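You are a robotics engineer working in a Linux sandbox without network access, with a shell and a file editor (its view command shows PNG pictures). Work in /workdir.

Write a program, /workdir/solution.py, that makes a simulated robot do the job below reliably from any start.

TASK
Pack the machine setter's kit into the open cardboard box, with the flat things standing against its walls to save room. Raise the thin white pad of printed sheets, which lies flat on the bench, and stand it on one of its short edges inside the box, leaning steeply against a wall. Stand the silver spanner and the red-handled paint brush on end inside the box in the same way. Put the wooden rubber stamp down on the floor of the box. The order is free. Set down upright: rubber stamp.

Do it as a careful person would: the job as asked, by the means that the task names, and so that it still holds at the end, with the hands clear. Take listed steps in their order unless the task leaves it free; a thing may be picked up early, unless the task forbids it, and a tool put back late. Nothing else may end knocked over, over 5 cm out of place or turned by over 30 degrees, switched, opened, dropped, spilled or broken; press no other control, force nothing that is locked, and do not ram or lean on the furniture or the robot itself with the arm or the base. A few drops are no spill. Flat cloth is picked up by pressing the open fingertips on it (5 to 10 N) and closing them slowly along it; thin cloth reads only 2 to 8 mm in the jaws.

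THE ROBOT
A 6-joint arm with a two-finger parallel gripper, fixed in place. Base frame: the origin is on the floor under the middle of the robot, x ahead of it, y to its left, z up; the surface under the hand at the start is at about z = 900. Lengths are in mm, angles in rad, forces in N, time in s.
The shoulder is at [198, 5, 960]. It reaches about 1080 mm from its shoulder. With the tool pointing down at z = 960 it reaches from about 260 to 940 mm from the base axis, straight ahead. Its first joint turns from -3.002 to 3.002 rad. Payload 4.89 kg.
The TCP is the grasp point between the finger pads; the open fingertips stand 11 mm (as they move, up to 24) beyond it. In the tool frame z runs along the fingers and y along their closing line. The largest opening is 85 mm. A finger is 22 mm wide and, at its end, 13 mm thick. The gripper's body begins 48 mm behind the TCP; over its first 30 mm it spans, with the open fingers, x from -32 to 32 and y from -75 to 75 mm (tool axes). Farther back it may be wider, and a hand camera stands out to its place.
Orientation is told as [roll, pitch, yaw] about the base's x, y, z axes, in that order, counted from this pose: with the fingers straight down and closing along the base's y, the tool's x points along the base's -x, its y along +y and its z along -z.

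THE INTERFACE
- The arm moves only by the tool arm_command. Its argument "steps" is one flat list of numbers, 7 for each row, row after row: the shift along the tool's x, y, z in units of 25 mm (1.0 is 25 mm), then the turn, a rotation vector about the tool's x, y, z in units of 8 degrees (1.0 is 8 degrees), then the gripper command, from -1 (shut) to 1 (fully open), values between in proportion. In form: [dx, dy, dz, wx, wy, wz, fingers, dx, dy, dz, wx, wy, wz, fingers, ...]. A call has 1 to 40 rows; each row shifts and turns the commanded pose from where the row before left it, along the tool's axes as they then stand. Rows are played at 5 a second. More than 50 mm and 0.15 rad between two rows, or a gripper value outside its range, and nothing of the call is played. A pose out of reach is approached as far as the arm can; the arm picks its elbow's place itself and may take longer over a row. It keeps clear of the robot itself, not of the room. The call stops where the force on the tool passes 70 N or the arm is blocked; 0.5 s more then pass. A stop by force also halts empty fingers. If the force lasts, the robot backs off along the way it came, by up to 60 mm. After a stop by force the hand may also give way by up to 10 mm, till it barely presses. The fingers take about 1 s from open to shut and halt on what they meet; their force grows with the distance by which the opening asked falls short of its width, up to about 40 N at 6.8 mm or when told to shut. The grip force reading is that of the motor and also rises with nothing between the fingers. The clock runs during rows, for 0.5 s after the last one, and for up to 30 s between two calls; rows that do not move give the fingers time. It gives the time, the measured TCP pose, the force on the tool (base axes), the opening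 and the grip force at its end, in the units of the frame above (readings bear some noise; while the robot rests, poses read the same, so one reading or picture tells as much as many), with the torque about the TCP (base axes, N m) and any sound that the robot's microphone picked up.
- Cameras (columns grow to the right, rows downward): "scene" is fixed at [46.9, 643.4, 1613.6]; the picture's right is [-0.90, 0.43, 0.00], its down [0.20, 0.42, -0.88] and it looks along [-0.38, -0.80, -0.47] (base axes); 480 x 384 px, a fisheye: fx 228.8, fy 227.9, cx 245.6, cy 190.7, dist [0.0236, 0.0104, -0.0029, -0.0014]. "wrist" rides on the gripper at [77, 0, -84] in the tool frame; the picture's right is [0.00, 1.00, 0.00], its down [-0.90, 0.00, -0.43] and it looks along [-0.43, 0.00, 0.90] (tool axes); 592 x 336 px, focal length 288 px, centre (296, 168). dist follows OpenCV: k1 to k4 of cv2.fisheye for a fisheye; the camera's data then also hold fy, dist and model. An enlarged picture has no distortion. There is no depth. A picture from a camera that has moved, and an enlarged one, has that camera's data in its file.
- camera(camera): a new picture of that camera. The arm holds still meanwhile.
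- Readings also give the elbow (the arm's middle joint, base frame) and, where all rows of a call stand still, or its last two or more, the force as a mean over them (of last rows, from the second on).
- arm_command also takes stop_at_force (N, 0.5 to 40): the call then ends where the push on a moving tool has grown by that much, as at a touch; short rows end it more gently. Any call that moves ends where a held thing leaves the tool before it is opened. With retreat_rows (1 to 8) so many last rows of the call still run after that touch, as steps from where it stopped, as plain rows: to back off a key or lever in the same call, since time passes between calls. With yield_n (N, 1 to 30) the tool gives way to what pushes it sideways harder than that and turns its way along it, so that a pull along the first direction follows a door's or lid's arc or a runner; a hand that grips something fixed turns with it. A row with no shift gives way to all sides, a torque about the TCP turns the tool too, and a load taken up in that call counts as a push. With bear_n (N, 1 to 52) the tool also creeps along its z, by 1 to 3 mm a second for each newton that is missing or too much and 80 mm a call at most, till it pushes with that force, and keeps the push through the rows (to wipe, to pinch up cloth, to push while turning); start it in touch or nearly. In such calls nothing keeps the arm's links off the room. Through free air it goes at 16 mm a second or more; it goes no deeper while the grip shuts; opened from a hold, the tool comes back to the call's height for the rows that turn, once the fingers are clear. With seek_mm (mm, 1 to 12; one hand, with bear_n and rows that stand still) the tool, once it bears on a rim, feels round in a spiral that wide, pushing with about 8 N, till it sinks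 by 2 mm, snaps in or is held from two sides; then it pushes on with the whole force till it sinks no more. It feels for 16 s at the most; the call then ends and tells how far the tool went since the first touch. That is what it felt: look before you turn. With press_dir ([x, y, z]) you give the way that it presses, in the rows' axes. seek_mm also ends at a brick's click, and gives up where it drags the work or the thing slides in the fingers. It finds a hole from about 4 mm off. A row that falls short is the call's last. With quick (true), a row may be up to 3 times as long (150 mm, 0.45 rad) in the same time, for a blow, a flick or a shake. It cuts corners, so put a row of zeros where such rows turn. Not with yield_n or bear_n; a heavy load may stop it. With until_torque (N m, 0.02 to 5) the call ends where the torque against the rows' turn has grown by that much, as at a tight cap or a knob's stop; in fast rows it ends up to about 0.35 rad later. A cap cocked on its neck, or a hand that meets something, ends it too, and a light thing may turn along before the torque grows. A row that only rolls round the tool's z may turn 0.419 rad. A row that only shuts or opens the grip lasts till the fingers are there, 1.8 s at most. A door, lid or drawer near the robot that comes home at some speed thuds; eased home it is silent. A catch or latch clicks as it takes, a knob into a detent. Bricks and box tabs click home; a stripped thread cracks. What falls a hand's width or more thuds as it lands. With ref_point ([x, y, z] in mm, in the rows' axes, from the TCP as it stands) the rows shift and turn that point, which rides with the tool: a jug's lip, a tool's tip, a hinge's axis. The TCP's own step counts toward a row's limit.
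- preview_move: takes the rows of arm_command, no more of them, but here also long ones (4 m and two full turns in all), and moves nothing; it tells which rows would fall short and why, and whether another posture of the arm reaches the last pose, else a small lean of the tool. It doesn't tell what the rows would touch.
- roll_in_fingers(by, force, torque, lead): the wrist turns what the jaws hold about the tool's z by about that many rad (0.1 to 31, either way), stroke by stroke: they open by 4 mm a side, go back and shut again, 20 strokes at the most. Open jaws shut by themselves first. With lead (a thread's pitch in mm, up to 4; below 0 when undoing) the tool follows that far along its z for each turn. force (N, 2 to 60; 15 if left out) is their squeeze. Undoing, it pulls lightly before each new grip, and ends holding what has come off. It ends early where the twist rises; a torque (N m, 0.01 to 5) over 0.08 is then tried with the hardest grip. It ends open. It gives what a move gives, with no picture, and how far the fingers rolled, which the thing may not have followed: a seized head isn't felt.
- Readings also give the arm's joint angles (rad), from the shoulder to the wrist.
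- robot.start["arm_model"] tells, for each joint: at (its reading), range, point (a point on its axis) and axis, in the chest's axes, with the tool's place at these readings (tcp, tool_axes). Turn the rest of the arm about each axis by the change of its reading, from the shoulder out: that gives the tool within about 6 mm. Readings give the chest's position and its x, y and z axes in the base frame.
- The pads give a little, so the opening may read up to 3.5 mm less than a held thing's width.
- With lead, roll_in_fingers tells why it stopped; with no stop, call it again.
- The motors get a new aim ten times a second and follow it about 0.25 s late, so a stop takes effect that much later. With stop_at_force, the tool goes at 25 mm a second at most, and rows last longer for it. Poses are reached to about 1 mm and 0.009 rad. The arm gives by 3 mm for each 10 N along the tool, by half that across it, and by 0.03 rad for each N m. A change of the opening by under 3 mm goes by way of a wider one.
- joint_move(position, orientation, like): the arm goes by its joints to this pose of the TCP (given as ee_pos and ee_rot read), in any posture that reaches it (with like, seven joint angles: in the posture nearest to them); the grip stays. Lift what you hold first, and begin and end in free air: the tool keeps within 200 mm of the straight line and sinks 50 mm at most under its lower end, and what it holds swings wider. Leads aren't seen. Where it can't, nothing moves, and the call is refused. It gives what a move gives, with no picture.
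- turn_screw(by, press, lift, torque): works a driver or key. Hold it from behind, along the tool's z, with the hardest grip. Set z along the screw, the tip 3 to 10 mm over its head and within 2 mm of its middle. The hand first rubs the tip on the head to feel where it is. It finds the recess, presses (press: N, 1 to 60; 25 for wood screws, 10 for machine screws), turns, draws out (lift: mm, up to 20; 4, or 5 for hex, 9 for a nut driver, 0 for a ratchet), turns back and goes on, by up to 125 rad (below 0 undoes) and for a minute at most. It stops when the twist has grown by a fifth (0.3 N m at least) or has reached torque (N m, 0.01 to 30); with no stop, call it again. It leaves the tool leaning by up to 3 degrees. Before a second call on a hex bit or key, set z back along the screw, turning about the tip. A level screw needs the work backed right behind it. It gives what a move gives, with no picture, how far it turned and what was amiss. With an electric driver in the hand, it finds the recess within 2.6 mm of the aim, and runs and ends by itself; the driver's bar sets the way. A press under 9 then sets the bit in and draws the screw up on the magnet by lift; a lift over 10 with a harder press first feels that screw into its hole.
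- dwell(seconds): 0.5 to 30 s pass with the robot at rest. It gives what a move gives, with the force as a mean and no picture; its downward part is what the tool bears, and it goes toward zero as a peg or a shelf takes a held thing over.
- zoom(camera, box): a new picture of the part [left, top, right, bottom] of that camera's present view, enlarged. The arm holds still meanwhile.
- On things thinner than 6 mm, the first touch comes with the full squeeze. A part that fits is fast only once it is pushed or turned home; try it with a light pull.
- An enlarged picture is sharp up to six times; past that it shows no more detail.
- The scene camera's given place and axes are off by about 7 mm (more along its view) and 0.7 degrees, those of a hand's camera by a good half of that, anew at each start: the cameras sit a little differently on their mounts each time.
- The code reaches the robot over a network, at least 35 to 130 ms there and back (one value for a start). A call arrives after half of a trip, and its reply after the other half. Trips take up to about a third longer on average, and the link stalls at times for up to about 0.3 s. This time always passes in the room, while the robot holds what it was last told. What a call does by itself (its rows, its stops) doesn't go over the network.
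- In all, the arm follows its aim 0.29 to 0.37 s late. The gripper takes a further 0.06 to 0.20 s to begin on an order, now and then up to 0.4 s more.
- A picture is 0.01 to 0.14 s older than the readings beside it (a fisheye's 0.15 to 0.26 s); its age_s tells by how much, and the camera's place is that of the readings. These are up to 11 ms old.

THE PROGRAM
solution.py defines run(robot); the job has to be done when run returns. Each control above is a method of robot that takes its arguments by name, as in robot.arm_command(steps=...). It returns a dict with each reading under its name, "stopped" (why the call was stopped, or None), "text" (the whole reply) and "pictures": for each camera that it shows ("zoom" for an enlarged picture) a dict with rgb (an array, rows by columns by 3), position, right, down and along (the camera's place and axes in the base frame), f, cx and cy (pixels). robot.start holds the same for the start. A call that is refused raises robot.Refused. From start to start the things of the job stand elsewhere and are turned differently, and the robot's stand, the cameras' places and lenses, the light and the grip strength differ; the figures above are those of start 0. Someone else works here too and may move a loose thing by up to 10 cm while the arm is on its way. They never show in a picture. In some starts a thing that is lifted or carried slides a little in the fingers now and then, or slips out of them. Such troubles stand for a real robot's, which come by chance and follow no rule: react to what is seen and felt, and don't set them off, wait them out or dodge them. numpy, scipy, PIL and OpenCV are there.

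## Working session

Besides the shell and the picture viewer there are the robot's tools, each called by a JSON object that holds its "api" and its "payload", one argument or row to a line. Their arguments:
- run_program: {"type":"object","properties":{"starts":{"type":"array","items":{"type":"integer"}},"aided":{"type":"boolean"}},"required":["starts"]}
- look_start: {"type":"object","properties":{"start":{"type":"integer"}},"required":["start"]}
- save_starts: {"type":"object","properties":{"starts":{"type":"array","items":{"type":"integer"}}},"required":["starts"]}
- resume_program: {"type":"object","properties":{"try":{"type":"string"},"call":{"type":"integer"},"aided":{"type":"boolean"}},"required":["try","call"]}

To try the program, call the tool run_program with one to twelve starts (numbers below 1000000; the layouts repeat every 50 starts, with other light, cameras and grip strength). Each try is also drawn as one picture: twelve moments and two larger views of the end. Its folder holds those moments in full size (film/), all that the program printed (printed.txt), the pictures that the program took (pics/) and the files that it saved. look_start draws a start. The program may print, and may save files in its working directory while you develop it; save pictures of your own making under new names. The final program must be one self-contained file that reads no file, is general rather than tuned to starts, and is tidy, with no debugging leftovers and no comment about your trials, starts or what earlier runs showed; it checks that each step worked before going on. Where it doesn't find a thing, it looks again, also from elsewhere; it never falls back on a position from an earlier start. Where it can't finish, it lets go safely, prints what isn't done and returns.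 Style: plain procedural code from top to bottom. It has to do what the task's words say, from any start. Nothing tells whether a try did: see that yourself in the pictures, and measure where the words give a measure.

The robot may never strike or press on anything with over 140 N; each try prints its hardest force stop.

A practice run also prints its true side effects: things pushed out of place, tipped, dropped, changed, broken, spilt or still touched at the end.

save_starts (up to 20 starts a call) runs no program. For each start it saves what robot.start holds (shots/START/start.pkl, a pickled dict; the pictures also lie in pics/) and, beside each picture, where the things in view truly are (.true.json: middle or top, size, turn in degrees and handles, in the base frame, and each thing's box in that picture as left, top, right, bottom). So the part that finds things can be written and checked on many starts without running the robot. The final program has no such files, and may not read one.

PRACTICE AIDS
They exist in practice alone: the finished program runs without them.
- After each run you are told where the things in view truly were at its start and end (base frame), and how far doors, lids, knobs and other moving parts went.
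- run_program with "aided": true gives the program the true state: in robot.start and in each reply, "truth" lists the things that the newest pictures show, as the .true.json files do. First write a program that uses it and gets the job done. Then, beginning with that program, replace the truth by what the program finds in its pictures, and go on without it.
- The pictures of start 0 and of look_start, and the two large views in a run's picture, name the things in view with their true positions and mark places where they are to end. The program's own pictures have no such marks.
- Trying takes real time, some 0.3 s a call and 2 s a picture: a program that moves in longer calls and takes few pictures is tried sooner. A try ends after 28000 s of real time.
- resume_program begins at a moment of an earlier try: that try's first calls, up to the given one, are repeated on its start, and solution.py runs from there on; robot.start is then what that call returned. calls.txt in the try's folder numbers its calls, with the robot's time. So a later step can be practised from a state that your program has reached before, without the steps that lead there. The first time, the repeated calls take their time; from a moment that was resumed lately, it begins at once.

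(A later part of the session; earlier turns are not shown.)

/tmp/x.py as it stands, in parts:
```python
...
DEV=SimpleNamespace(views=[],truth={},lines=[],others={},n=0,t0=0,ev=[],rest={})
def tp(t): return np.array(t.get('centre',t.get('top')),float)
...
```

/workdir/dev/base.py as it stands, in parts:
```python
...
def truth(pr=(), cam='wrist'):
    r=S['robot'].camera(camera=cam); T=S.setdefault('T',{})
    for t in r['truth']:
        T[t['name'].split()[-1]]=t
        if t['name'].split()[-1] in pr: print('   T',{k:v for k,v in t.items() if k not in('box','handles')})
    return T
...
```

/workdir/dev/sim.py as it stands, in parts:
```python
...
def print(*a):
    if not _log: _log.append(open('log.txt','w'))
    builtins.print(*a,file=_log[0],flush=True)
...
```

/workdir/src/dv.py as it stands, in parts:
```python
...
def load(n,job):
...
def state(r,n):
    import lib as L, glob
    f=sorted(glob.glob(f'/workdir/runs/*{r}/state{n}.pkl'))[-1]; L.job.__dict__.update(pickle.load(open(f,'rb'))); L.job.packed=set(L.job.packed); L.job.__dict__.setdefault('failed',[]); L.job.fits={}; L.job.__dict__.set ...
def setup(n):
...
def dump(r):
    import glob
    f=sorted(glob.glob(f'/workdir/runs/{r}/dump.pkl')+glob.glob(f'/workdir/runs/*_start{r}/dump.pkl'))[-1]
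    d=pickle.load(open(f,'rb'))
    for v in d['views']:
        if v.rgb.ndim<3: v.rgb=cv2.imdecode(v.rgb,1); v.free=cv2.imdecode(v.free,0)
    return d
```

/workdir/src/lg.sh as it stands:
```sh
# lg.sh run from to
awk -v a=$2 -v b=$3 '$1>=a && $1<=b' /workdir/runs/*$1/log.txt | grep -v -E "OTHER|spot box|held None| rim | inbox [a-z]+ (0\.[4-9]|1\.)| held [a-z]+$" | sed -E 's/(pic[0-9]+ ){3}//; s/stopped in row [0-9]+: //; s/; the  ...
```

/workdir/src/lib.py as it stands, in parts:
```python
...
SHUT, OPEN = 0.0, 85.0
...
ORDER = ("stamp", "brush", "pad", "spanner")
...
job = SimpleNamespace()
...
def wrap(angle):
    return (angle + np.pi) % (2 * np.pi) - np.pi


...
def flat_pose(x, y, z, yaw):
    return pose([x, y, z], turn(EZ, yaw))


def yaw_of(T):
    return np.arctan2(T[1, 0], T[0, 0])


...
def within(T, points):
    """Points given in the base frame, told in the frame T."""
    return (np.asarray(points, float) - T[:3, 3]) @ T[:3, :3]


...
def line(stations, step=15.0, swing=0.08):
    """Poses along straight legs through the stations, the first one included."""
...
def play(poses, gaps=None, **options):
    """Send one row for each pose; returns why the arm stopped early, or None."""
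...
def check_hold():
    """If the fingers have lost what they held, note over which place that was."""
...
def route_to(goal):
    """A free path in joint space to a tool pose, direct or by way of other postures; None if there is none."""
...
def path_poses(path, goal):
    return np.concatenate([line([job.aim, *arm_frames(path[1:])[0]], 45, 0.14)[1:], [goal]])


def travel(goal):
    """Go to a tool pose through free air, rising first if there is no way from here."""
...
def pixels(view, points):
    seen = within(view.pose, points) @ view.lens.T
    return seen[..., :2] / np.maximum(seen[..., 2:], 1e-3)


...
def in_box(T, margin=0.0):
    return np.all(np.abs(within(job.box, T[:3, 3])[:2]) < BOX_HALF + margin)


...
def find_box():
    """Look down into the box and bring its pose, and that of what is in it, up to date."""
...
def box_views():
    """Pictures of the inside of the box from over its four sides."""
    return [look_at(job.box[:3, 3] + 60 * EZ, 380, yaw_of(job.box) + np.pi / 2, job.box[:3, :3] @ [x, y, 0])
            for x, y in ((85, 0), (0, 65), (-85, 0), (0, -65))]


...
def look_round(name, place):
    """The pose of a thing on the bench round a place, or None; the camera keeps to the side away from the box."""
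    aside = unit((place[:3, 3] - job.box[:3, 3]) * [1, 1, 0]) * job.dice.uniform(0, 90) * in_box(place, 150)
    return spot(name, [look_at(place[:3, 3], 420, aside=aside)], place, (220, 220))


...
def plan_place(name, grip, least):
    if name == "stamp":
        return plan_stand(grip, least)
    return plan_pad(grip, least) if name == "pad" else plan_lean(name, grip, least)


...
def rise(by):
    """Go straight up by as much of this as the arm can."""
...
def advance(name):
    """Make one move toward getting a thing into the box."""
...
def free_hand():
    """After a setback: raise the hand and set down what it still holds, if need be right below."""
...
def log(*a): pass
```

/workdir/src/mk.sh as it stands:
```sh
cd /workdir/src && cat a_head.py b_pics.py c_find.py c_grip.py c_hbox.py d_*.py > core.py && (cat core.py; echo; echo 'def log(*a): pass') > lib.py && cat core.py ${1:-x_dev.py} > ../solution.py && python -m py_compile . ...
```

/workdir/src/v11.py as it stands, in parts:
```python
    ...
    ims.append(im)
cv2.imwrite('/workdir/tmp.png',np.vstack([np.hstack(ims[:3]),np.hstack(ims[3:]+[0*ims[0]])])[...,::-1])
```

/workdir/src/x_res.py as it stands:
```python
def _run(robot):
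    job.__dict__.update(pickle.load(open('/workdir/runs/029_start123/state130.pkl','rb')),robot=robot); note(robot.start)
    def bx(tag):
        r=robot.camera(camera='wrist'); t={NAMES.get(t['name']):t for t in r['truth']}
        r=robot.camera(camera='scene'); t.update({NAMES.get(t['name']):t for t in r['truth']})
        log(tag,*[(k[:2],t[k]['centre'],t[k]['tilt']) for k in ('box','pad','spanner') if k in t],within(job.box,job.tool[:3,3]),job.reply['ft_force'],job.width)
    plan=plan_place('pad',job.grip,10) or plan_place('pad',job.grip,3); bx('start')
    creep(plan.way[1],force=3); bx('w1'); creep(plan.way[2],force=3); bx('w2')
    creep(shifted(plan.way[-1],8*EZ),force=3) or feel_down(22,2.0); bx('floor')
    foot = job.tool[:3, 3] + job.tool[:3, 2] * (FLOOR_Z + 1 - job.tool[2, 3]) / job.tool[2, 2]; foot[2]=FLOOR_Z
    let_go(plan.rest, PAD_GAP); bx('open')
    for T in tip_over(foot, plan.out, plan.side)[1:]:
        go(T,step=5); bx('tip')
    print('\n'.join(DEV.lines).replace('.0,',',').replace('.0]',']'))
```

```bash
cd /tmp; python -c "
try:
    import mujoco; print(mujoco.__version__)
except Exception as e: print('no',e)
"; cd /workdir/src; python - <<'E'
from dv import *
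from lib import *
state('033_start135',131)
print(job.bench.round(2), within(job.bench,job.box[:3,3]), np.degrees(yaw_of(job.box)-yaw_of(job.bench)), within(job.bench,[458.8,106.6,1265]))
for n in range(50):
    try: setup(n)
    except Exception as e: print(n,e); continue
    print(n,round(np.degrees(yaw_of(job.bench))),round(np.linalg.norm(job.bench[:2,3])),within(job.bench,job.box[:3,3])[:2].round(),round(np.degrees(wrap(2*(yaw_of(job.box)-yaw_of(job.bench)))/2)),[within(job.bench,job.things[k][:3,3])[:2].round().astype(int).tolist() for k in ORDER])
E
```

```text
3.10.0
[[ 1.0000e+00  0.0000e+00  0.0000e+00  3.2861e+02]
 [-0.0000e+00  1.0000e+00  0.0000e+00 -1.0000e-01]
 [ 0.0000e+00  0.0000e+00  1.0000e+00  9.0000e+02]
 [ 0.0000e+00  0.0000e+00  0.0000e+00  1.0000e+00]] [ 179.58408091 -177.75987874    0.        ] 88.10238902692126 [130.15390783 106.74099926 365.        ]
0 -45 431 [207. -76.] -10 [[210, -357], [108, 455], [74, 294], [117, 723]]
1 [Errno 2] No such file or directory: '/workdir/data/cal1.pkl'
2 [Errno 2] No such file or directory: '/workdir/data/cal2.pkl'
3 [Errno 2] No such file or directory: '/workdir/data/cal3.pkl'
4 [Errno 2] No such file or directory: '/workdir/data/cal4.pkl'
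5 0 330 [133. -75.] 14 [[30, -635], [264, 400], [63, 352], [85, 782]]
6 [Errno 2] No such file or directory: '/workdir/data/cal6.pkl'
7 [Errno 2] No such file or directory: '/workdir/data/cal7.pkl'
8 [Errno 2] No such file or directory: '/workdir/data/cal8.pkl'
9 45 430 [253. -88.] 14 [[485, -508], [117, 573], [192, 218], [279, 581]]
10 [Errno 2] No such file or directory: '/workdir/data/cal10.pkl'
11 [Errno 2] No such file or directory: '/workdir/data/cal11.pkl'
12 0 330 [ 217. -126.] -10 [[56, -607], [259, 398], [137, 181], [125, 765]]
13 [Errno 2] No such file or directory: '/workdir/data/cal13.pkl'
14 [Errno 2] No such file or directory: '/workdir/data/cal14.pkl'
15 [Errno 2] No such file or directory: '/workdir/data/cal15.pkl'
16 [Errno 2] No such file or directory: '/workdir/data/cal16.pkl'
17 -45 329 [ 135. -106.] 1 [[434, -591], [291, 473], [59, 349], [129, 785]]
18 [Errno 2] No such file or directory: '/workdir/data/cal18.pkl'
19 [Errno 2] No such file or directory: '/workdir/data/cal19.pkl'
20 -45 428 [128.  21.] 6 [[211, -233], [225, 565], [92, 331], [174, 836]]
21 [Errno 2] No such file or directory: '/workdir/data/cal21.pkl'
22 [Errno 2] No such file or directory: '/workdir/data/cal22.pkl'
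23 0 328 [179. -11.] -21 [[92, -569], [231, 394], [98, 265], [71, 902]]
24 [Errno 2] No such file or directory: '/workdir/data/cal24.pkl'
25 [Errno 2] No such file or directory: '/workdir/data/cal25.pkl'
26 [Errno 2] No such file or directory: '/workdir/data/cal26.pkl'
27 -45 330 [213.  15.] -3 [[346, -286], [155, 630], [85, 307], [171, 904]]
28 -45 430 [115.   0.] 0 [[396, -540], [176, 437], [44, 350], [93, 816]]
29 [Errno 2] No such file or directory: '/workdir/data/cal29.pkl'
30 [Errno 2] No such file or directory: '/workdir/data/cal30.pkl'
31 [Errno 2] No such file or directory: '/workdir/data/cal31.pkl'
32 [Errno 2] No such file or directory: '/workdir/data/cal32.pkl'
33 [Errno 2] No such file or directory: '/workdir/data/cal33.pkl'
34 [Errno 2] No such file or directory: '/workdir/data/cal34.pkl'
35 [Errno 2] No such file or directory: '/workdir/data/cal35.pkl'
36 [Errno 2] No such file or directory: '/workdir/data/cal36.pkl'
37 [Errno 2] No such file or directory: '/workdir/data/cal37.pkl'
38 [Errno 2] No such file or directory: '/workdir/data/cal38.pkl'
39 [Errno 2] No such file or directory: '/workdir/data/cal39.pkl'
40 [Errno 2] No such file or directory: '/workdir/data/cal40.pkl'
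41 [Errno 2] No such file or directory: '/workdir/data/cal41.pkl'
42 [Errno 2] No such file or directory: '/workdir/data/cal42.pkl'
43 -45 429 [ 287. -148.] 0 [[167, -438], [281, 408], [195, 113], [79, 504]]
44 [Errno 2] No such file or directory: '/workdir/data/cal44.pkl'
45 [Errno 2] No such file or directory: '/workdir/data/cal45.pkl'
46 [Errno 2] No such file or directory: '/workdir/data/cal46.pkl'
47 [Errno 2] No such file or directory: '/workdir/data/cal47.pkl'
48 [Errno 2] No such file or directory: '/workdir/data/cal48.pkl'
49 [Errno 2] No such file or directory: '/workdir/data/cal49.pkl'
```

```bash
cd /workdir/src; grep -H " deep spanner" /workdir/runs/0[23]*/log.txt | sed -E 's#/workdir/runs/##; s#/log.txt##; s/(pic[0-9]+ ){3}//' | awk '{ if ($1!=p || n<3) print; if ($1==p) n++; else n=0; p=$1 }' | cut -c1-150 | head -50
```

```text
028_start105:1482.1 deep spanner 0.50 [532.4 -32.4 927.9 y-110.5] pic156 err [-105.7   52.6] 33.5 tilt 174 my 8 dz 11 pic156
028_start105:1537.9 deep spanner 0.51 [533.6 -31.9 927.4 y-112.1] pic161 err [-107.    52.9] 31.9 tilt 174 my 27 dz 10 pic161
028_start105:1595.6 deep spanner 0.51 [530.6 -36.4 924.3 y-118.2] pic166 err [-104.9   55.7] 25.8 tilt 174 my 39 dz 7 pic166
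028_start105:1650.4 deep spanner 0.50 [470.4 -25.7 924.5 y-32.7] pic171 err [-66.   14.4] 110.3 tilt 173 my 41 dz 5 pic171
028_start105:1699.0 deep spanner 0.48 [439.5 -26.5 948.1 y56.0] pic176 err [-42.4  -2.3] -165.0 tilt 173 my 44 dz 29 pic176
028_start105:1749.1 deep spanner 0.46 [406.1 -66.0 949.8 y47.1] pic181 err [8.5 7.2] -172.9 tilt 173 my 123 dz 31 pic181
028_start105:1808.8 deep spanner 0.44 [471.9 -26.9 926.6 y-33.2] pic186 err [-67.   19.5] 106.8 tilt 173 my 39 dz 8 pic186
028_start105:1861.1 deep spanner 0.45 [419.1 -44.8 916.6 y-40.1] pic191 err [-15.   -0.7] 99.9 tilt 173 my 44 dz -2 pic191
028_start105:1912.9 deep spanner 0.47 [512.2 -49.9 919.4 y-148.6] pic196 err [-68.9  30.2] -8.6 tilt 173 my 47 dz 0 pic196
028_start105:1966.8 deep spanner 0.45 [408.4 -108.3 948.9 y44.9] pic201 err [26.  14.6] -177.1 tilt 173 my 59 dz 30 pic201
028_start105:2023.8 deep spanner 0.50 [415.8 -80.0 932.5 y41.2] pic206 err [ 1.6 -1.4] 179.2 tilt 173 my 49 dz 13 pic206
028_start105:2084.9 deep spanner 0.48 [413.8 -78.9 930.7 y-139.9] pic211 err [ 2.4 -3.6] -1.9 tilt 173 my 42 dz 12 pic211
028_start105:2140.1 deep spanner 0.46 [413.2 -85.9 950.2 y47.5] pic216 err [7.6 1.2] -174.5 tilt 173 my 55 dz 31 pic216
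028_start105:2199.3 deep spanner 0.42 [404.7 -99.7 955.8 y45.8] pic221 err [23.1  5.8] -176.2 tilt 173 my 67 dz 37 pic221
028_start105:2251.3 deep spanner 0.47 [414.2 -85.8 951.8 y47.4] pic226 err [8.1 1.9] -174.6 tilt 173 my 55 dz 33 pic226
028_start105:2310.4 deep spanner 0.44 [408.7 -96.9 918.3 y51.1] pic231 err [19.7  6.4] -170.9 tilt 173 my 64 dz -1 pic231
028_start105:2365.8 deep spanner 0.47 [523.5 -45.6 921.7 y-129.1] pic236 err [-56.3  33.9] 8.9 tilt 173 my 29 dz 3 pic236
028_start105:2427.1 deep spanner 0.49 [524.6 -47.4 918.0 y-130.3] pic241 err [-55.9  36. ] 7.7 tilt 173 my 28 dz -1 pic241
028_start105:2472.9 deep spanner 0.48 [525.7 -48.3 916.5 y-129.1] pic246 err [-56.   37.4] 8.9 tilt 173 my 16 dz -3 pic246
028_start105:2520.3 deep spanner 0.49 [538.5 -56.1 922.3 y-118.5] pic251 err [-60.4  51.8] 19.5 tilt 173 my 33 dz 3 pic251
028_start105:2577.6 deep spanner 0.50 [450.5 -29.5 952.1 y65.5] pic256 err [-44.8  -1. ] -165.5 tilt 173 my 47 dz 33 pic256
028_start105:2625.0 deep spanner 0.49 [405.7 -95.5 957.0 y42.6] pic261 err [32.8 12. ] 178.6 tilt 173 my 51 dz 38 pic261
028_start105:2675.5 deep spanner 0.46 [408.5 -76.1 947.2 y32.6] pic266 err [17.4  0. ] 168.6 tilt 173 my 49 dz 28 pic266
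028_start105:2733.6 deep spanner 0.49 [407.1 -99.6 949.0 y44.5] pic271 err [34.7 15.9] -179.5 tilt 173 my 54 dz 30 pic271
028_start105:2792.8 deep spanner 0.50 [406.3 -98.8 950.5 y44.4] pic276 err [34.8 14.8] -179.6 tilt 173 my 56 dz 31 pic276
028_start105:2845.6 deep spanner 0.47 [406.1 -78.3 951.2 y33.2] pic281 err [20.7 -0. ] 169.2 tilt 173 my 54 dz 32 pic281
028_start105:2903.8 deep spanner 0.48 [407.6 -99.1 948.7 y44.6] pic286 err [34.  15.9] -179.4 tilt 173 my 53 dz 30 pic286
028_start105:2958.5 deep spanner 0.47 [406.2 -77.0 952.4 y31.8] pic291 err [19.6 -0.9] 167.8 tilt 173 my 55 dz 33 pic291
028_start105:3445.6 deep spanner 0.75 [415.2 -68.2 911.9 y-134.6] pic321 err [-2.1 -0.4] -0.6 tilt 179 my 1 dz 2 pic321
028_start106:1645.6 deep spanner 0.74 [334.9 -461.7 911.0 y89.6] pic180 err [-1.7 -0.9] 0.6 tilt 1 my 2 dz 1 pic180
028_start107:1601.7 deep spanner 0.81 [392.7 -520.4 927.1 y130.9] pic174 err [-0.8 -0.3] -0.1 tilt 12 my 12 dz 1 pic174
029_start123: 385.4 deep spanner 0.81 [438.0 -60.7 911.3 y-8.4] pic41 err [ 1.1 -0.5] -0.4 tilt 1 my 6 dz 1 pic41
029_start123: 428.3 deep spanner 0.82 [437.6 -60.4 911.1 y-8.3] pic46 err [ 0.6 -0.3] -0.3 tilt 1 my 2 dz 1 pic46
029_start123: 471.5 deep spanner 0.81 [438.2 -60.5 911.5 y-8.4] pic51 err [ 1.2 -0.3] -0.4 tilt 1 my 4 dz 1 pic51
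029_start123: 514.8 deep spanner 0.82 [438.2 -60.4 911.7 y-8.1] pic56 err [ 1.2 -0.3] -0.1 tilt 1 my 4 dz 2 pic56
029_start134: 445.7 deep spanner 0.35 [400.4 -312.3 1004.7 y34.3] pic60 err [-564.7  -41.9] -0.7 tilt 1 my 89 dz 101 pic60
029_start135: 514.2 deep spanner 0.31 [522.7 -226.6 916.5 y-71.6] pic69 err [62.5 50.8] 110.4 tilt 77 my 43 dz -75 pic69
029_start136: 283.1 deep spanner 0.37 [338.3 -632.8 992.9 y-6.6] pic38 err [-12.5   3.7] -49.6 tilt 77 my 85 dz 2 pic38
033_start134: 783.5 deep spanner 0.51 [320.8 -291.6 980.0 y-116.8] pic99 err [-2.1  1.1] -1.8 tilt 76 my 69 dz 1 pic99
033_start134: 907.7 deep spanner 0.52 [320.2 -291.1 979.4 y-112.6] pic121 err [-2.2  0.3] 2.4 tilt 76 my 111 dz 0 pic121
033_start134: 938.3 deep spanner 0.51 [320.3 -289.7 983.5 y-114.0] pic126 err [-3.6 -0.2] 1.0 tilt 76 my 68 dz 5 pic126
033_start134:2090.5 deep spanner 0.41 [287.5 -345.1 958.1 y47.5] pic234 err [34.8 -4.9] 171.5 tilt 179 my 75 dz 48 pic234
033_start134:2148.9 deep spanner 0.40 [275.3 -338.1 958.4 y37.2] pic239 err [ 35.9 -18.9] 161.2 tilt 179 my 73 dz 48 pic239
033_start134:2210.5 deep spanner 0.38 [349.0 -289.7 998.6 y-151.2] pic244 err [-45.6  15.1] -27.2 tilt 179 my 85 dz 89 pic244
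033_start135: 408.3 deep spanner 0.34 [435.2 -266.7 981.7 y-53.6] pic41 err [113.  395.7] 52.4 tilt 179 my 60 dz 838 pic41
033_start135: 476.6 deep spanner 0.34 [435.3 -266.6 981.6 y-53.7] pic41 err [112.9 395.7] 52.3 tilt 179 my 60 dz 838 pic58
033_start135: 516.4 deep spanner 0.38 [474.3 -214.1 914.7 y-109.1] pic63 err [ 51.6 418.8] -3.1 tilt 179 my 34 dz 771 pic63
033_start135: 633.5 deep spanner 0.34 [578.8 -292.7 996.0 y150.5] pic68 err [ 98.4 540.9] -103.5 tilt 179 my 72 dz 852 pic68
033_start141: 498.1 deep spanner 0.37 [572.6 -124.3 914.4 y166.9] pic47 err [ 35.9 143. ] -12.1 tilt 179 my 34 dz 10 pic47
033_start141: 615.5 deep spanner 0.33 [495.8 -131.0 972.3 y87.8] pic52 err [112.6 150.9] -91.2 tilt 179 my 40 dz 68 pic52
```

```bash
cd /workdir/src; cat > v12.py <<'E'
# v12.py run:n,n ... : box crops, brightened
from dv import *
import lib as L
tiles=[]
for spec in sys.argv[1:]:
    r,ns=spec.split(':'); d=dump(r)
    for n in ns.split(','):
        v=d['views'][int(n)]; c=L.pixels(v,v.box[:3,3]+60*L.EZ)
        im=cv2.getRectSubPix(v.rgb,(240,200),tuple(map(float,c)))
        im=cv2.resize(im,None,fx=1.6,fy=1.6,interpolation=cv2.INTER_CUBIC)
        im=np.uint8(255*(im/255)**0.7); cv2.putText(im,f'{r[:3]}_{r[-3:]}:{n}',(3,14),0,0.5,(255,255,0),1)
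        tiles.append(im)
while len(tiles)%4: tiles.append(0*tiles[0])
cv2.imwrite('/workdir/tmp.png',np.vstack([np.hstack(tiles[i:i+4]) for i in range(0,len(tiles),4)])[...,::-1])
E
python v12.py 033_start134:96,97,231,233 029_start123:38,39 028_start105:153,154 028_start107:171,172 033_start137:34,35
```

```text
(no output)
```

View /workdir/tmp.png

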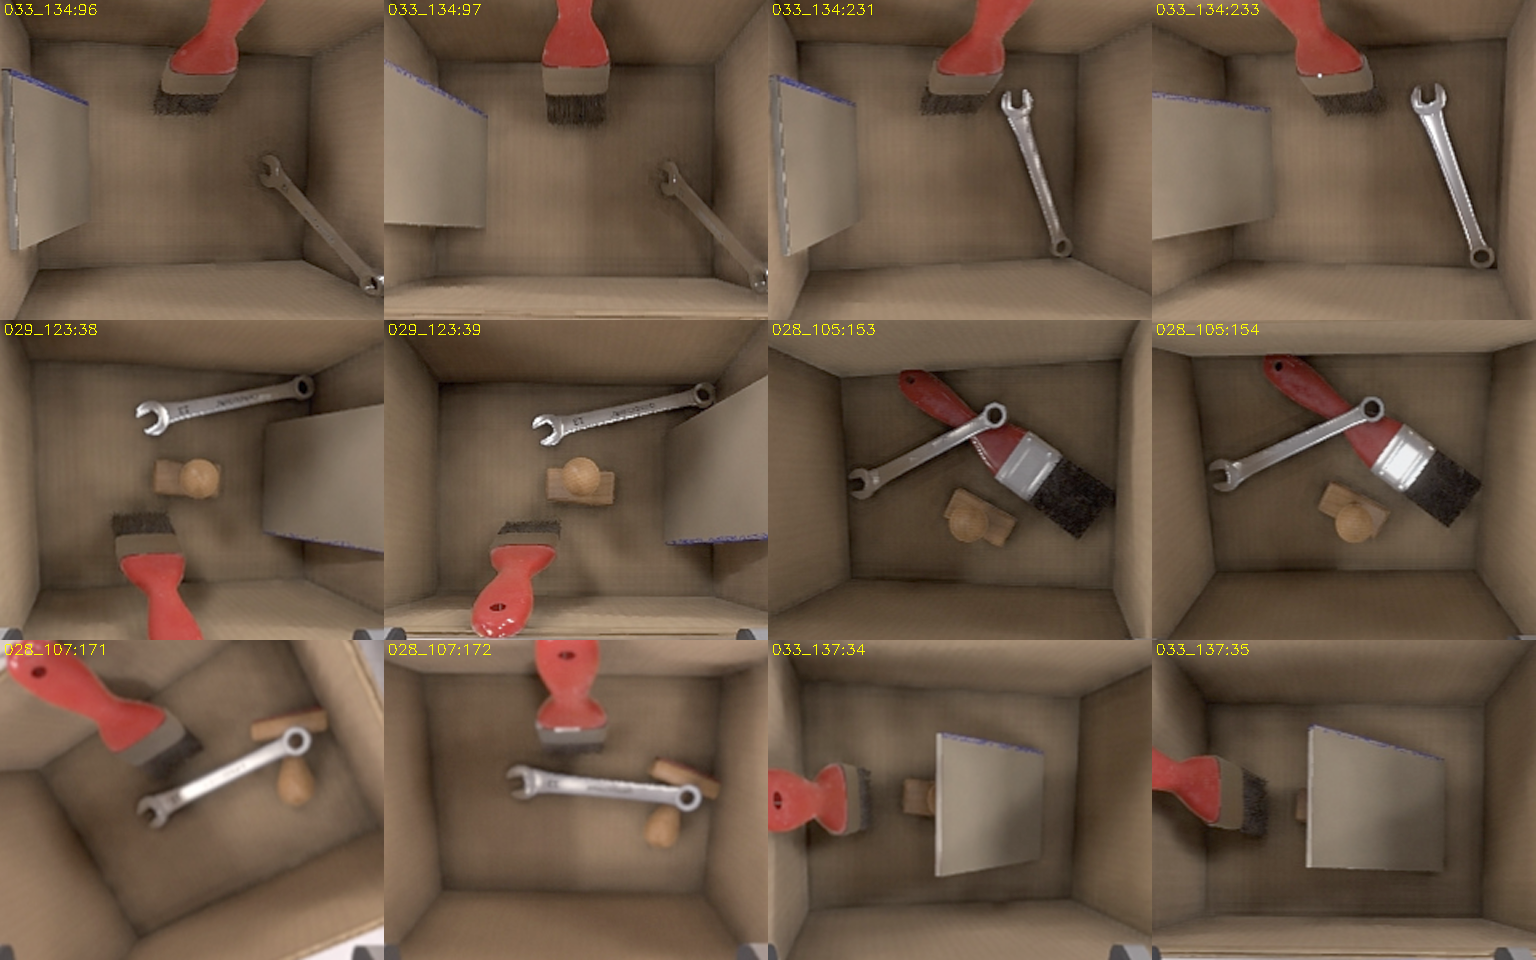

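```bash
cd /workdir/src; cat t28.py; cat x_drop.py; cat x_res.py; ls ../runs | sed 's/_start.*//' | uniq -c | tail -15; python - <<'E'
from dv import *
d=dump('033_start137'); print(d['views'][34].tr)
E
```

```text
from dv import *
from lib import *
import lib as L
exec(sys.argv[2] if len(sys.argv)>2 else '',L.__dict__)
ims=[]; last=None
for r,name,vs,tr,cast in pickle.load(open('/workdir/data/inbox.pkl','rb')):
    job.cast=cast; job.box=vs[0].box; job.dice=np.random.default_rng(1)
    if r!=last: job.things={}; job.packed=set(); last=r
    t=tr.get('stamp')
    if t and t['centre'][2]>940: job.things['stamp']=flat_pose(*t['centre'],t['yaw']*DEG); job.packed=set(job.things)
    if sys.argv[1]=='stamp': name='stamp'
    if name not in sys.argv[1]: continue
    t0=time.time(); R=[match_in_box(name,vs,r[:3,:3]) for r in STAMP_RESTS[:3 if name=='stamp' else 1]]; l,T=max(R,key=lambda e:e[0]); t=tr.get(name,dict(centre=0,tilt=-1)); print([round(e[0],2).item() for e in R],end=' ')
    print(r,name,f'{l:.2f} {time.time()-t0:.0f}s',(T[:3,3]-t['centre']).round(),'tilt',round(np.degrees(np.arccos(T[2,2]))),t['tilt'],flush=True)
    job.things[name]=T; job.packed=set(job.things)
    v=vs[0]; im=v.rgb.copy()
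    for p in pixels(v,placed(T,outline(name,0,60)*[1,1,0])): cv2.circle(im,np.int32(p),1,(0,255,0),-1)
    c=pixels(v,v.box[:3,3]+[0,0,80]).astype(int); ims.append(im[max(c[1]-115,0):max(c[1]-115,0)+230,c[0]-140:c[0]+140])
ims+=[ims[0]*0]*(-len(ims)%5)
cv2.imwrite('/workdir/tmp.png',np.vstack([np.hstack(ims[i:i+5]) for i in range(0,len(ims),5)])[...,::-1])

_line_up=line_up
DROPS=None
def line_up(name):
    global DROPS
    if DROPS is None:
        rng=DEV.rng=np.random.default_rng(int(abs(job.bench[0,3])*1000)); DROPS=[str(n) for n in rng.choice(PICK,NPICK,replace=False)]
    if name not in DROPS: return _line_up(name)
    DROPS.remove(name); rng=DEV.rng
    plan=plan_place(name,job.grip,10) or plan_place(name,job.grip,3); travel(plan.way[0])
    inward=(job.box[:3,3]-(job.tool@job.grip)[:3,3])*[1,1,0]
    T=shifted(job.aim,inward*rng.uniform(*INW)+[*rng.normal(0,20,2),rng.uniform(0,25)])
    m=(T@job.grip)[:3,3]; T=pose(m)@pose([0,0,0],Rotation.from_rotvec(rng.normal(0,0.25,3)).as_matrix())@shifted(T,-m)
    if room_along([job.aim,T],job.width,name,job.grip)>5: go(T)
    log('DROP',name,f'call{DEV.n}'); play([job.aim]*4,[60]*4); play([job.aim]*6,[0]*6); pickle.dump(state(),open(f'state{DEV.n}.pkl','wb')); log('dropped',f'call{DEV.n}'); check_hold()
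PICK,NPICK,INW=['stamp','brush','spanner'],3,(0.2,1.0)

def _run(robot):
    job.__dict__.update(pickle.load(open('/workdir/runs/029_start123/state130.pkl','rb')),robot=robot); note(robot.start)
    def bx(tag):
        r=robot.camera(camera='wrist'); t={NAMES.get(t['name']):t for t in r['truth']}
        r=robot.camera(camera='scene'); t.update({NAMES.get(t['name']):t for t in r['truth']})
        log(tag,*[(k[:2],t[k]['centre'],t[k]['tilt']) for k in ('box','pad','spanner') if k in t],within(job.box,job.tool[:3,3]),job.reply['ft_force'],job.width)
    plan=plan_place('pad',job.grip,10) or plan_place('pad',job.grip,3); bx('start')
    creep(plan.way[1],force=3); bx('w1'); creep(plan.way[2],force=3); bx('w2')
    creep(shifted(plan.way[-1],8*EZ),force=3) or feel_down(22,2.0); bx('floor')
    foot = job.tool[:3, 3] + job.tool[:3, 2] * (FLOOR_Z + 1 - job.tool[2, 3]) / job.tool[2, 2]; foot[2]=FLOOR_Z
    let_go(plan.rest, PAD_GAP); bx('open')
    for T in tip_over(foot, plan.out, plan.side)[1:]:
        go(T,step=5); bx('tip')
    print('\n'.join(DEV.lines).replace('.0,',',').replace('.0]',']'))
      2 019
      6 020
      2 021
     10 022
      8 023
      1 024
      1 025
      1 026
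      5 027
      3 028
     12 029
      1 030
      1 031
      1 032
     12 033
{'pad': {'name': 'pad of moulding recipe sheets', 'centre': [513.0, -132.0, 954.0], 'size': [148.0, 105.0, 6.0], 'yaw': 81.0, 'tilt': 142, 'foot_top_z': [906.0, 1003.0]}, 'box': {'name': 'open cardboard box', 'centre': [525.0, -99.0, 1000.0], 'size': [308.0, 247.0, 200.0], 'yaw': 81.0, 'tilt': 0, 'foot_top_z': [900.0, 1100.0]}, 'spanner': {'name': 'spanner', 'centre': [463.0, 616.0, 904.0], 'size': [174.0, 30.0, 9.0], 'yaw': -38.0, 'tilt': 1, 'foot_top_z': [898.0, 909.0], 'handles': [[463.0, 615.0, 904.0]]}, 'brush': {'name': 'paint brush', 'centre': [538.0, 1.0, 1014.0], 'size': [220.0, 51.0, 17.0], 'yaw': -97.0, 'tilt': 77, 'foot_top_z': [905.0, 1123.0], 'handles': [[539.0, 16.0, 1076.0]]}, 'stamp': {'name': 'rubber stamp', 'centre': [525.0, -88.0, 945.0], 'size': [62.0, 32.0, 78.0], 'yaw': 76.0, 'tilt': 0, 'foot_top_z': [906.0, 984.0], 'handles': [[525.0, -88.0, 967.0]]}}
```

```bash
cd /workdir/src; cat > prep2.py <<'E'
# collects sets of four box views with truth -> data/box2.pkl
from dv import *
import lib as L, glob, re
out=[]
for f in sorted(glob.glob('/workdir/runs/0[2-9]*/log.txt')):
    r=f.split('/')[3]; sets=set()
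    for l in open(f):
        if ' deep ' in l:
            p=re.findall(r'pic(\d+)',l)
            if len(p)>=5: sets.add(tuple(map(int,p[:4])))
    if not sets: continue
    try: d=pickle.load(open(f'/workdir/runs/{r}/dump.pkl','rb'))
    except Exception as e: print(r,e); continue
    last=None; truth={}; k=0
    for s in sorted(sets):
        vs=[d['views'][n] for n in s]
        for v in d['views'][k:s[-1]+1]: truth.update(v.tr)
        k=s[-1]+1
        seen={n:t for v in vs for n,t in v.tr.items()}
        inb={n:t for n,t in seen.items() if n in L.SIZE and np.all(np.abs(L.within(vs[0].box,t['centre'])[:2])<L.BOX_HALF)}
        key={n:np.array(t['centre']) for n,t in inb.items()}
        if last is not None and set(key)==set(last) and all(np.linalg.norm(key[n]-last[n])<15 for n in key): continue
        last=key
        out.append((r,s,vs,inb,d['job']['cast']))
        print(len(out)-1,r,s[0],{n:(t['tilt'],int(t['centre'][2])) for n,t in inb.items()})
pickle.dump(out,open('/workdir/data/box2.pkl','wb'))
E
python prep2.py; ls -la ../data/box2.pkl
```

```text
0 028_start105 19 {'stamp': (89, 922)}
1 028_start105 24 {'stamp': (89, 922)}
2 028_start105 29 {'stamp': (0, 945)}
3 028_start105 36 {'brush': (179, 914), 'stamp': (0, 945)}
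4 028_start105 41 {'brush': (179, 914), 'stamp': (0, 945)}
5 028_start105 61 {'brush': (179, 914), 'stamp': (0, 945)}
6 028_start105 81 {'brush': (179, 914), 'stamp': (0, 945)}
7 028_start105 96 {'brush': (179, 914), 'stamp': (0, 945)}
8 028_start105 106 {'brush': (179, 914), 'stamp': (0, 945)}
9 028_start105 153 {'spanner': (174, 917), 'brush': (179, 914), 'stamp': (0, 945)}
10 028_start105 168 {'spanner': (173, 919), 'brush': (179, 914), 'stamp': (0, 945)}
11 028_start105 193 {'spanner': (173, 919), 'brush': (177, 914), 'stamp': (0, 945)}
12 028_start105 198 {'spanner': (173, 919), 'brush': (179, 914), 'stamp': (0, 945)}
13 028_start105 233 {'spanner': (173, 919), 'brush': (179, 914), 'stamp': (0, 945)}
14 028_start105 253 {'spanner': (173, 919), 'brush': (178, 914), 'stamp': (0, 945)}
15 028_start105 302 {'spanner': (173, 919), 'brush': (178, 914), 'stamp': (0, 945)}
16 028_start105 318 {'spanner': (179, 910), 'stamp': (0, 945)}
17 028_start106 16 {'stamp': (107, 928)}
18 028_start106 159 {'brush': (9, 926), 'stamp': (89, 921)}
19 028_start106 177 {'spanner': (1, 910), 'brush': (76, 1013), 'stamp': (89, 922)}
20 028_start106 193 {'pad': (106, 978), 'spanner': (76, 991), 'brush': (76, 1013), 'stamp': (89, 922)}
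21 028_start107 15 {'stamp': (89, 922)}
22 028_start107 171 {'spanner': (12, 926), 'brush': (74, 1013), 'stamp': (89, 921)}
23 028_start107 191 {'pad': (106, 978), 'spanner': (77, 991), 'brush': (74, 1013), 'stamp': (89, 922)}
24 028_start107 196 {'pad': (106, 978), 'spanner': (77, 991), 'brush': (75, 1013), 'stamp': (89, 922)}
25 029_start111 18 {'stamp': (89, 922)}
26 029_start111 48 {'stamp': (89, 922)}
27 029_start111 56 {'stamp': (108, 928)}
28 029_start111 133 {'stamp': (108, 928)}
29 029_start111 190 {'stamp': (108, 928)}
30 029_start111 259 {'stamp': (108, 928)}
31 029_start111 283 {'brush': (12, 932), 'stamp': (109, 928)}
32 029_start111 293 {'brush': (12, 932), 'stamp': (109, 928)}
33 029_start111 320 {'spanner': (77, 991), 'brush': (12, 932), 'stamp': (109, 928)}
34 029_start123 38 {'pad': (106, 978), 'spanner': (1, 910), 'brush': (74, 1012), 'stamp': (0, 945)}
35 029_start134 57 {'stamp': (0, 945)}
36 029_start135 44 {'pad': (90, 980), 'spanner': (77, 991), 'brush': (75, 1013), 'stamp': (0, 945)}
37 029_start136 35 {'spanner': (77, 991), 'brush': (76, 1013), 'stamp': (0, 945)}
38 033_start134 30 {}
39 033_start134 73 {'pad': (106, 978), 'spanner': (75, 990), 'brush': (76, 1014)}
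40 033_start134 96 {'pad': (107, 978), 'spanner': (76, 979), 'brush': (77, 1014)}
41 033_start134 146 {'pad': (107, 978), 'spanner': (179, 910), 'brush': (77, 1014)}
42 033_start135 38 {'pad': (106, 978), 'brush': (75, 1013), 'stamp': (0, 945)}
43 033_start135 65 {'pad': (106, 978), 'brush': (75, 1013)}
44 033_start135 99 {'pad': (106, 978), 'brush': (75, 1013), 'stamp': (0, 945)}
45 033_start137 34 {'pad': (142, 954), 'brush': (77, 1014), 'stamp': (0, 945)}
46 033_start137 77 {'pad': (142, 954), 'spanner': (75, 991), 'brush': (77, 1014), 'stamp': (0, 945)}
47 033_start138 19 {'stamp': (108, 928)}
48 033_start141 44 {'pad': (106, 978), 'brush': (76, 1013), 'stamp': (0, 945)}
49 033_start141 49 {'pad': (106, 978), 'brush': (76, 1013)}
50 033_start141 88 {'pad': (106, 978), 'brush': (76, 1013), 'stamp': (0, 945)}
-rw-r--r-- 1 agent agent 18267738 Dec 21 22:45 ../data/box2.pkl
```

```bash
cd /workdir/src; cat > x_drop2.py <<'E'

# ---- injected drops (development only): somewhere on the last part of the way to the box, or while lowering
_line_up=line_up
DROPS=None
def inject(name):
    rng=DEV.rng
    plan=plan_place(name,job.grip,10) or plan_place(name,job.grip,3)
    if plan is None: return False
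    f=rng.uniform(*FRAC.get(name,(0.6,1.15)))
    if f<1:
        poses=path_poses(route_to(plan.way[0]),plan.way[0]); k=max(int(f*len(poses)),3)
    else:
        travel(plan.way[0]); poses=line(plan.way,8)[1:]; k=max(int((f-1)/0.25*len(poses)),3)
    log('DROP',name,f,f'call{DEV.n}')
    if k>2: play(poses[:k-2])
    play(poses[k-2:k+1],[job.width+35]*len(poses[k-2:k+1])); play([job.aim]*7,[job.gap]*2+[0]*5)
    if job.width>2: play([job.aim]*4,[85]*4); play([job.aim]*6,[0]*6)
    pickle.dump(state(),open(f'state{DEV.n}.pkl','wb')); log('dropped',f'call{DEV.n}')
    check_hold()
def line_up(name):
    global DROPS
    if DROPS is None:
        rng=DEV.rng=np.random.default_rng(int(abs(job.bench[0,3])*1000)); DROPS=[str(n) for n in rng.choice(PICK,NPICK,replace=False)]
    if name in DROPS:
        DROPS.remove(name); inject(name)
    return _line_up(name)
FRAC={'pad':(0.75,1.15)}
PICK,NPICK=['stamp','brush','spanner','pad'],4
E
cat > x_data.py <<'E'

def pack_all():
    rng=np.random.default_rng(int(abs(job.bench[0,3])*999))
    for name in [str(n) for n in rng.permutation(ORDER)]:
        for _ in range(5):
            try: advance(name)
            except Slip as e:
                if name in DROPS: continue
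                try:
                    rise(100); job.gap=OPEN; job.things.pop(name); find_box(); vs=box_views(); log('deep',name,0.0,None,*vs,vs[-1])
                    t=DEV.truth[name]; T=flat_pose(*tp(t),0)
                    log('landed',name,within(job.box,tp(t)),t['tilt'],name in vs[0].tr)
                    if not in_box(T) and T[2,3]>890: look_round(name,T); look_round(name,T)
                except Setback as e: log('setback',str(e))
                break
            except Setback as e:
                log('setback',name,str(e)); free_hand(); break
            if name in job.packed: break
    return {}
E
cat x_dev.py x_drop2.py x_data.py > /tmp/x.py; sh mk.sh /tmp/x.py
```

```text
(no output)
```

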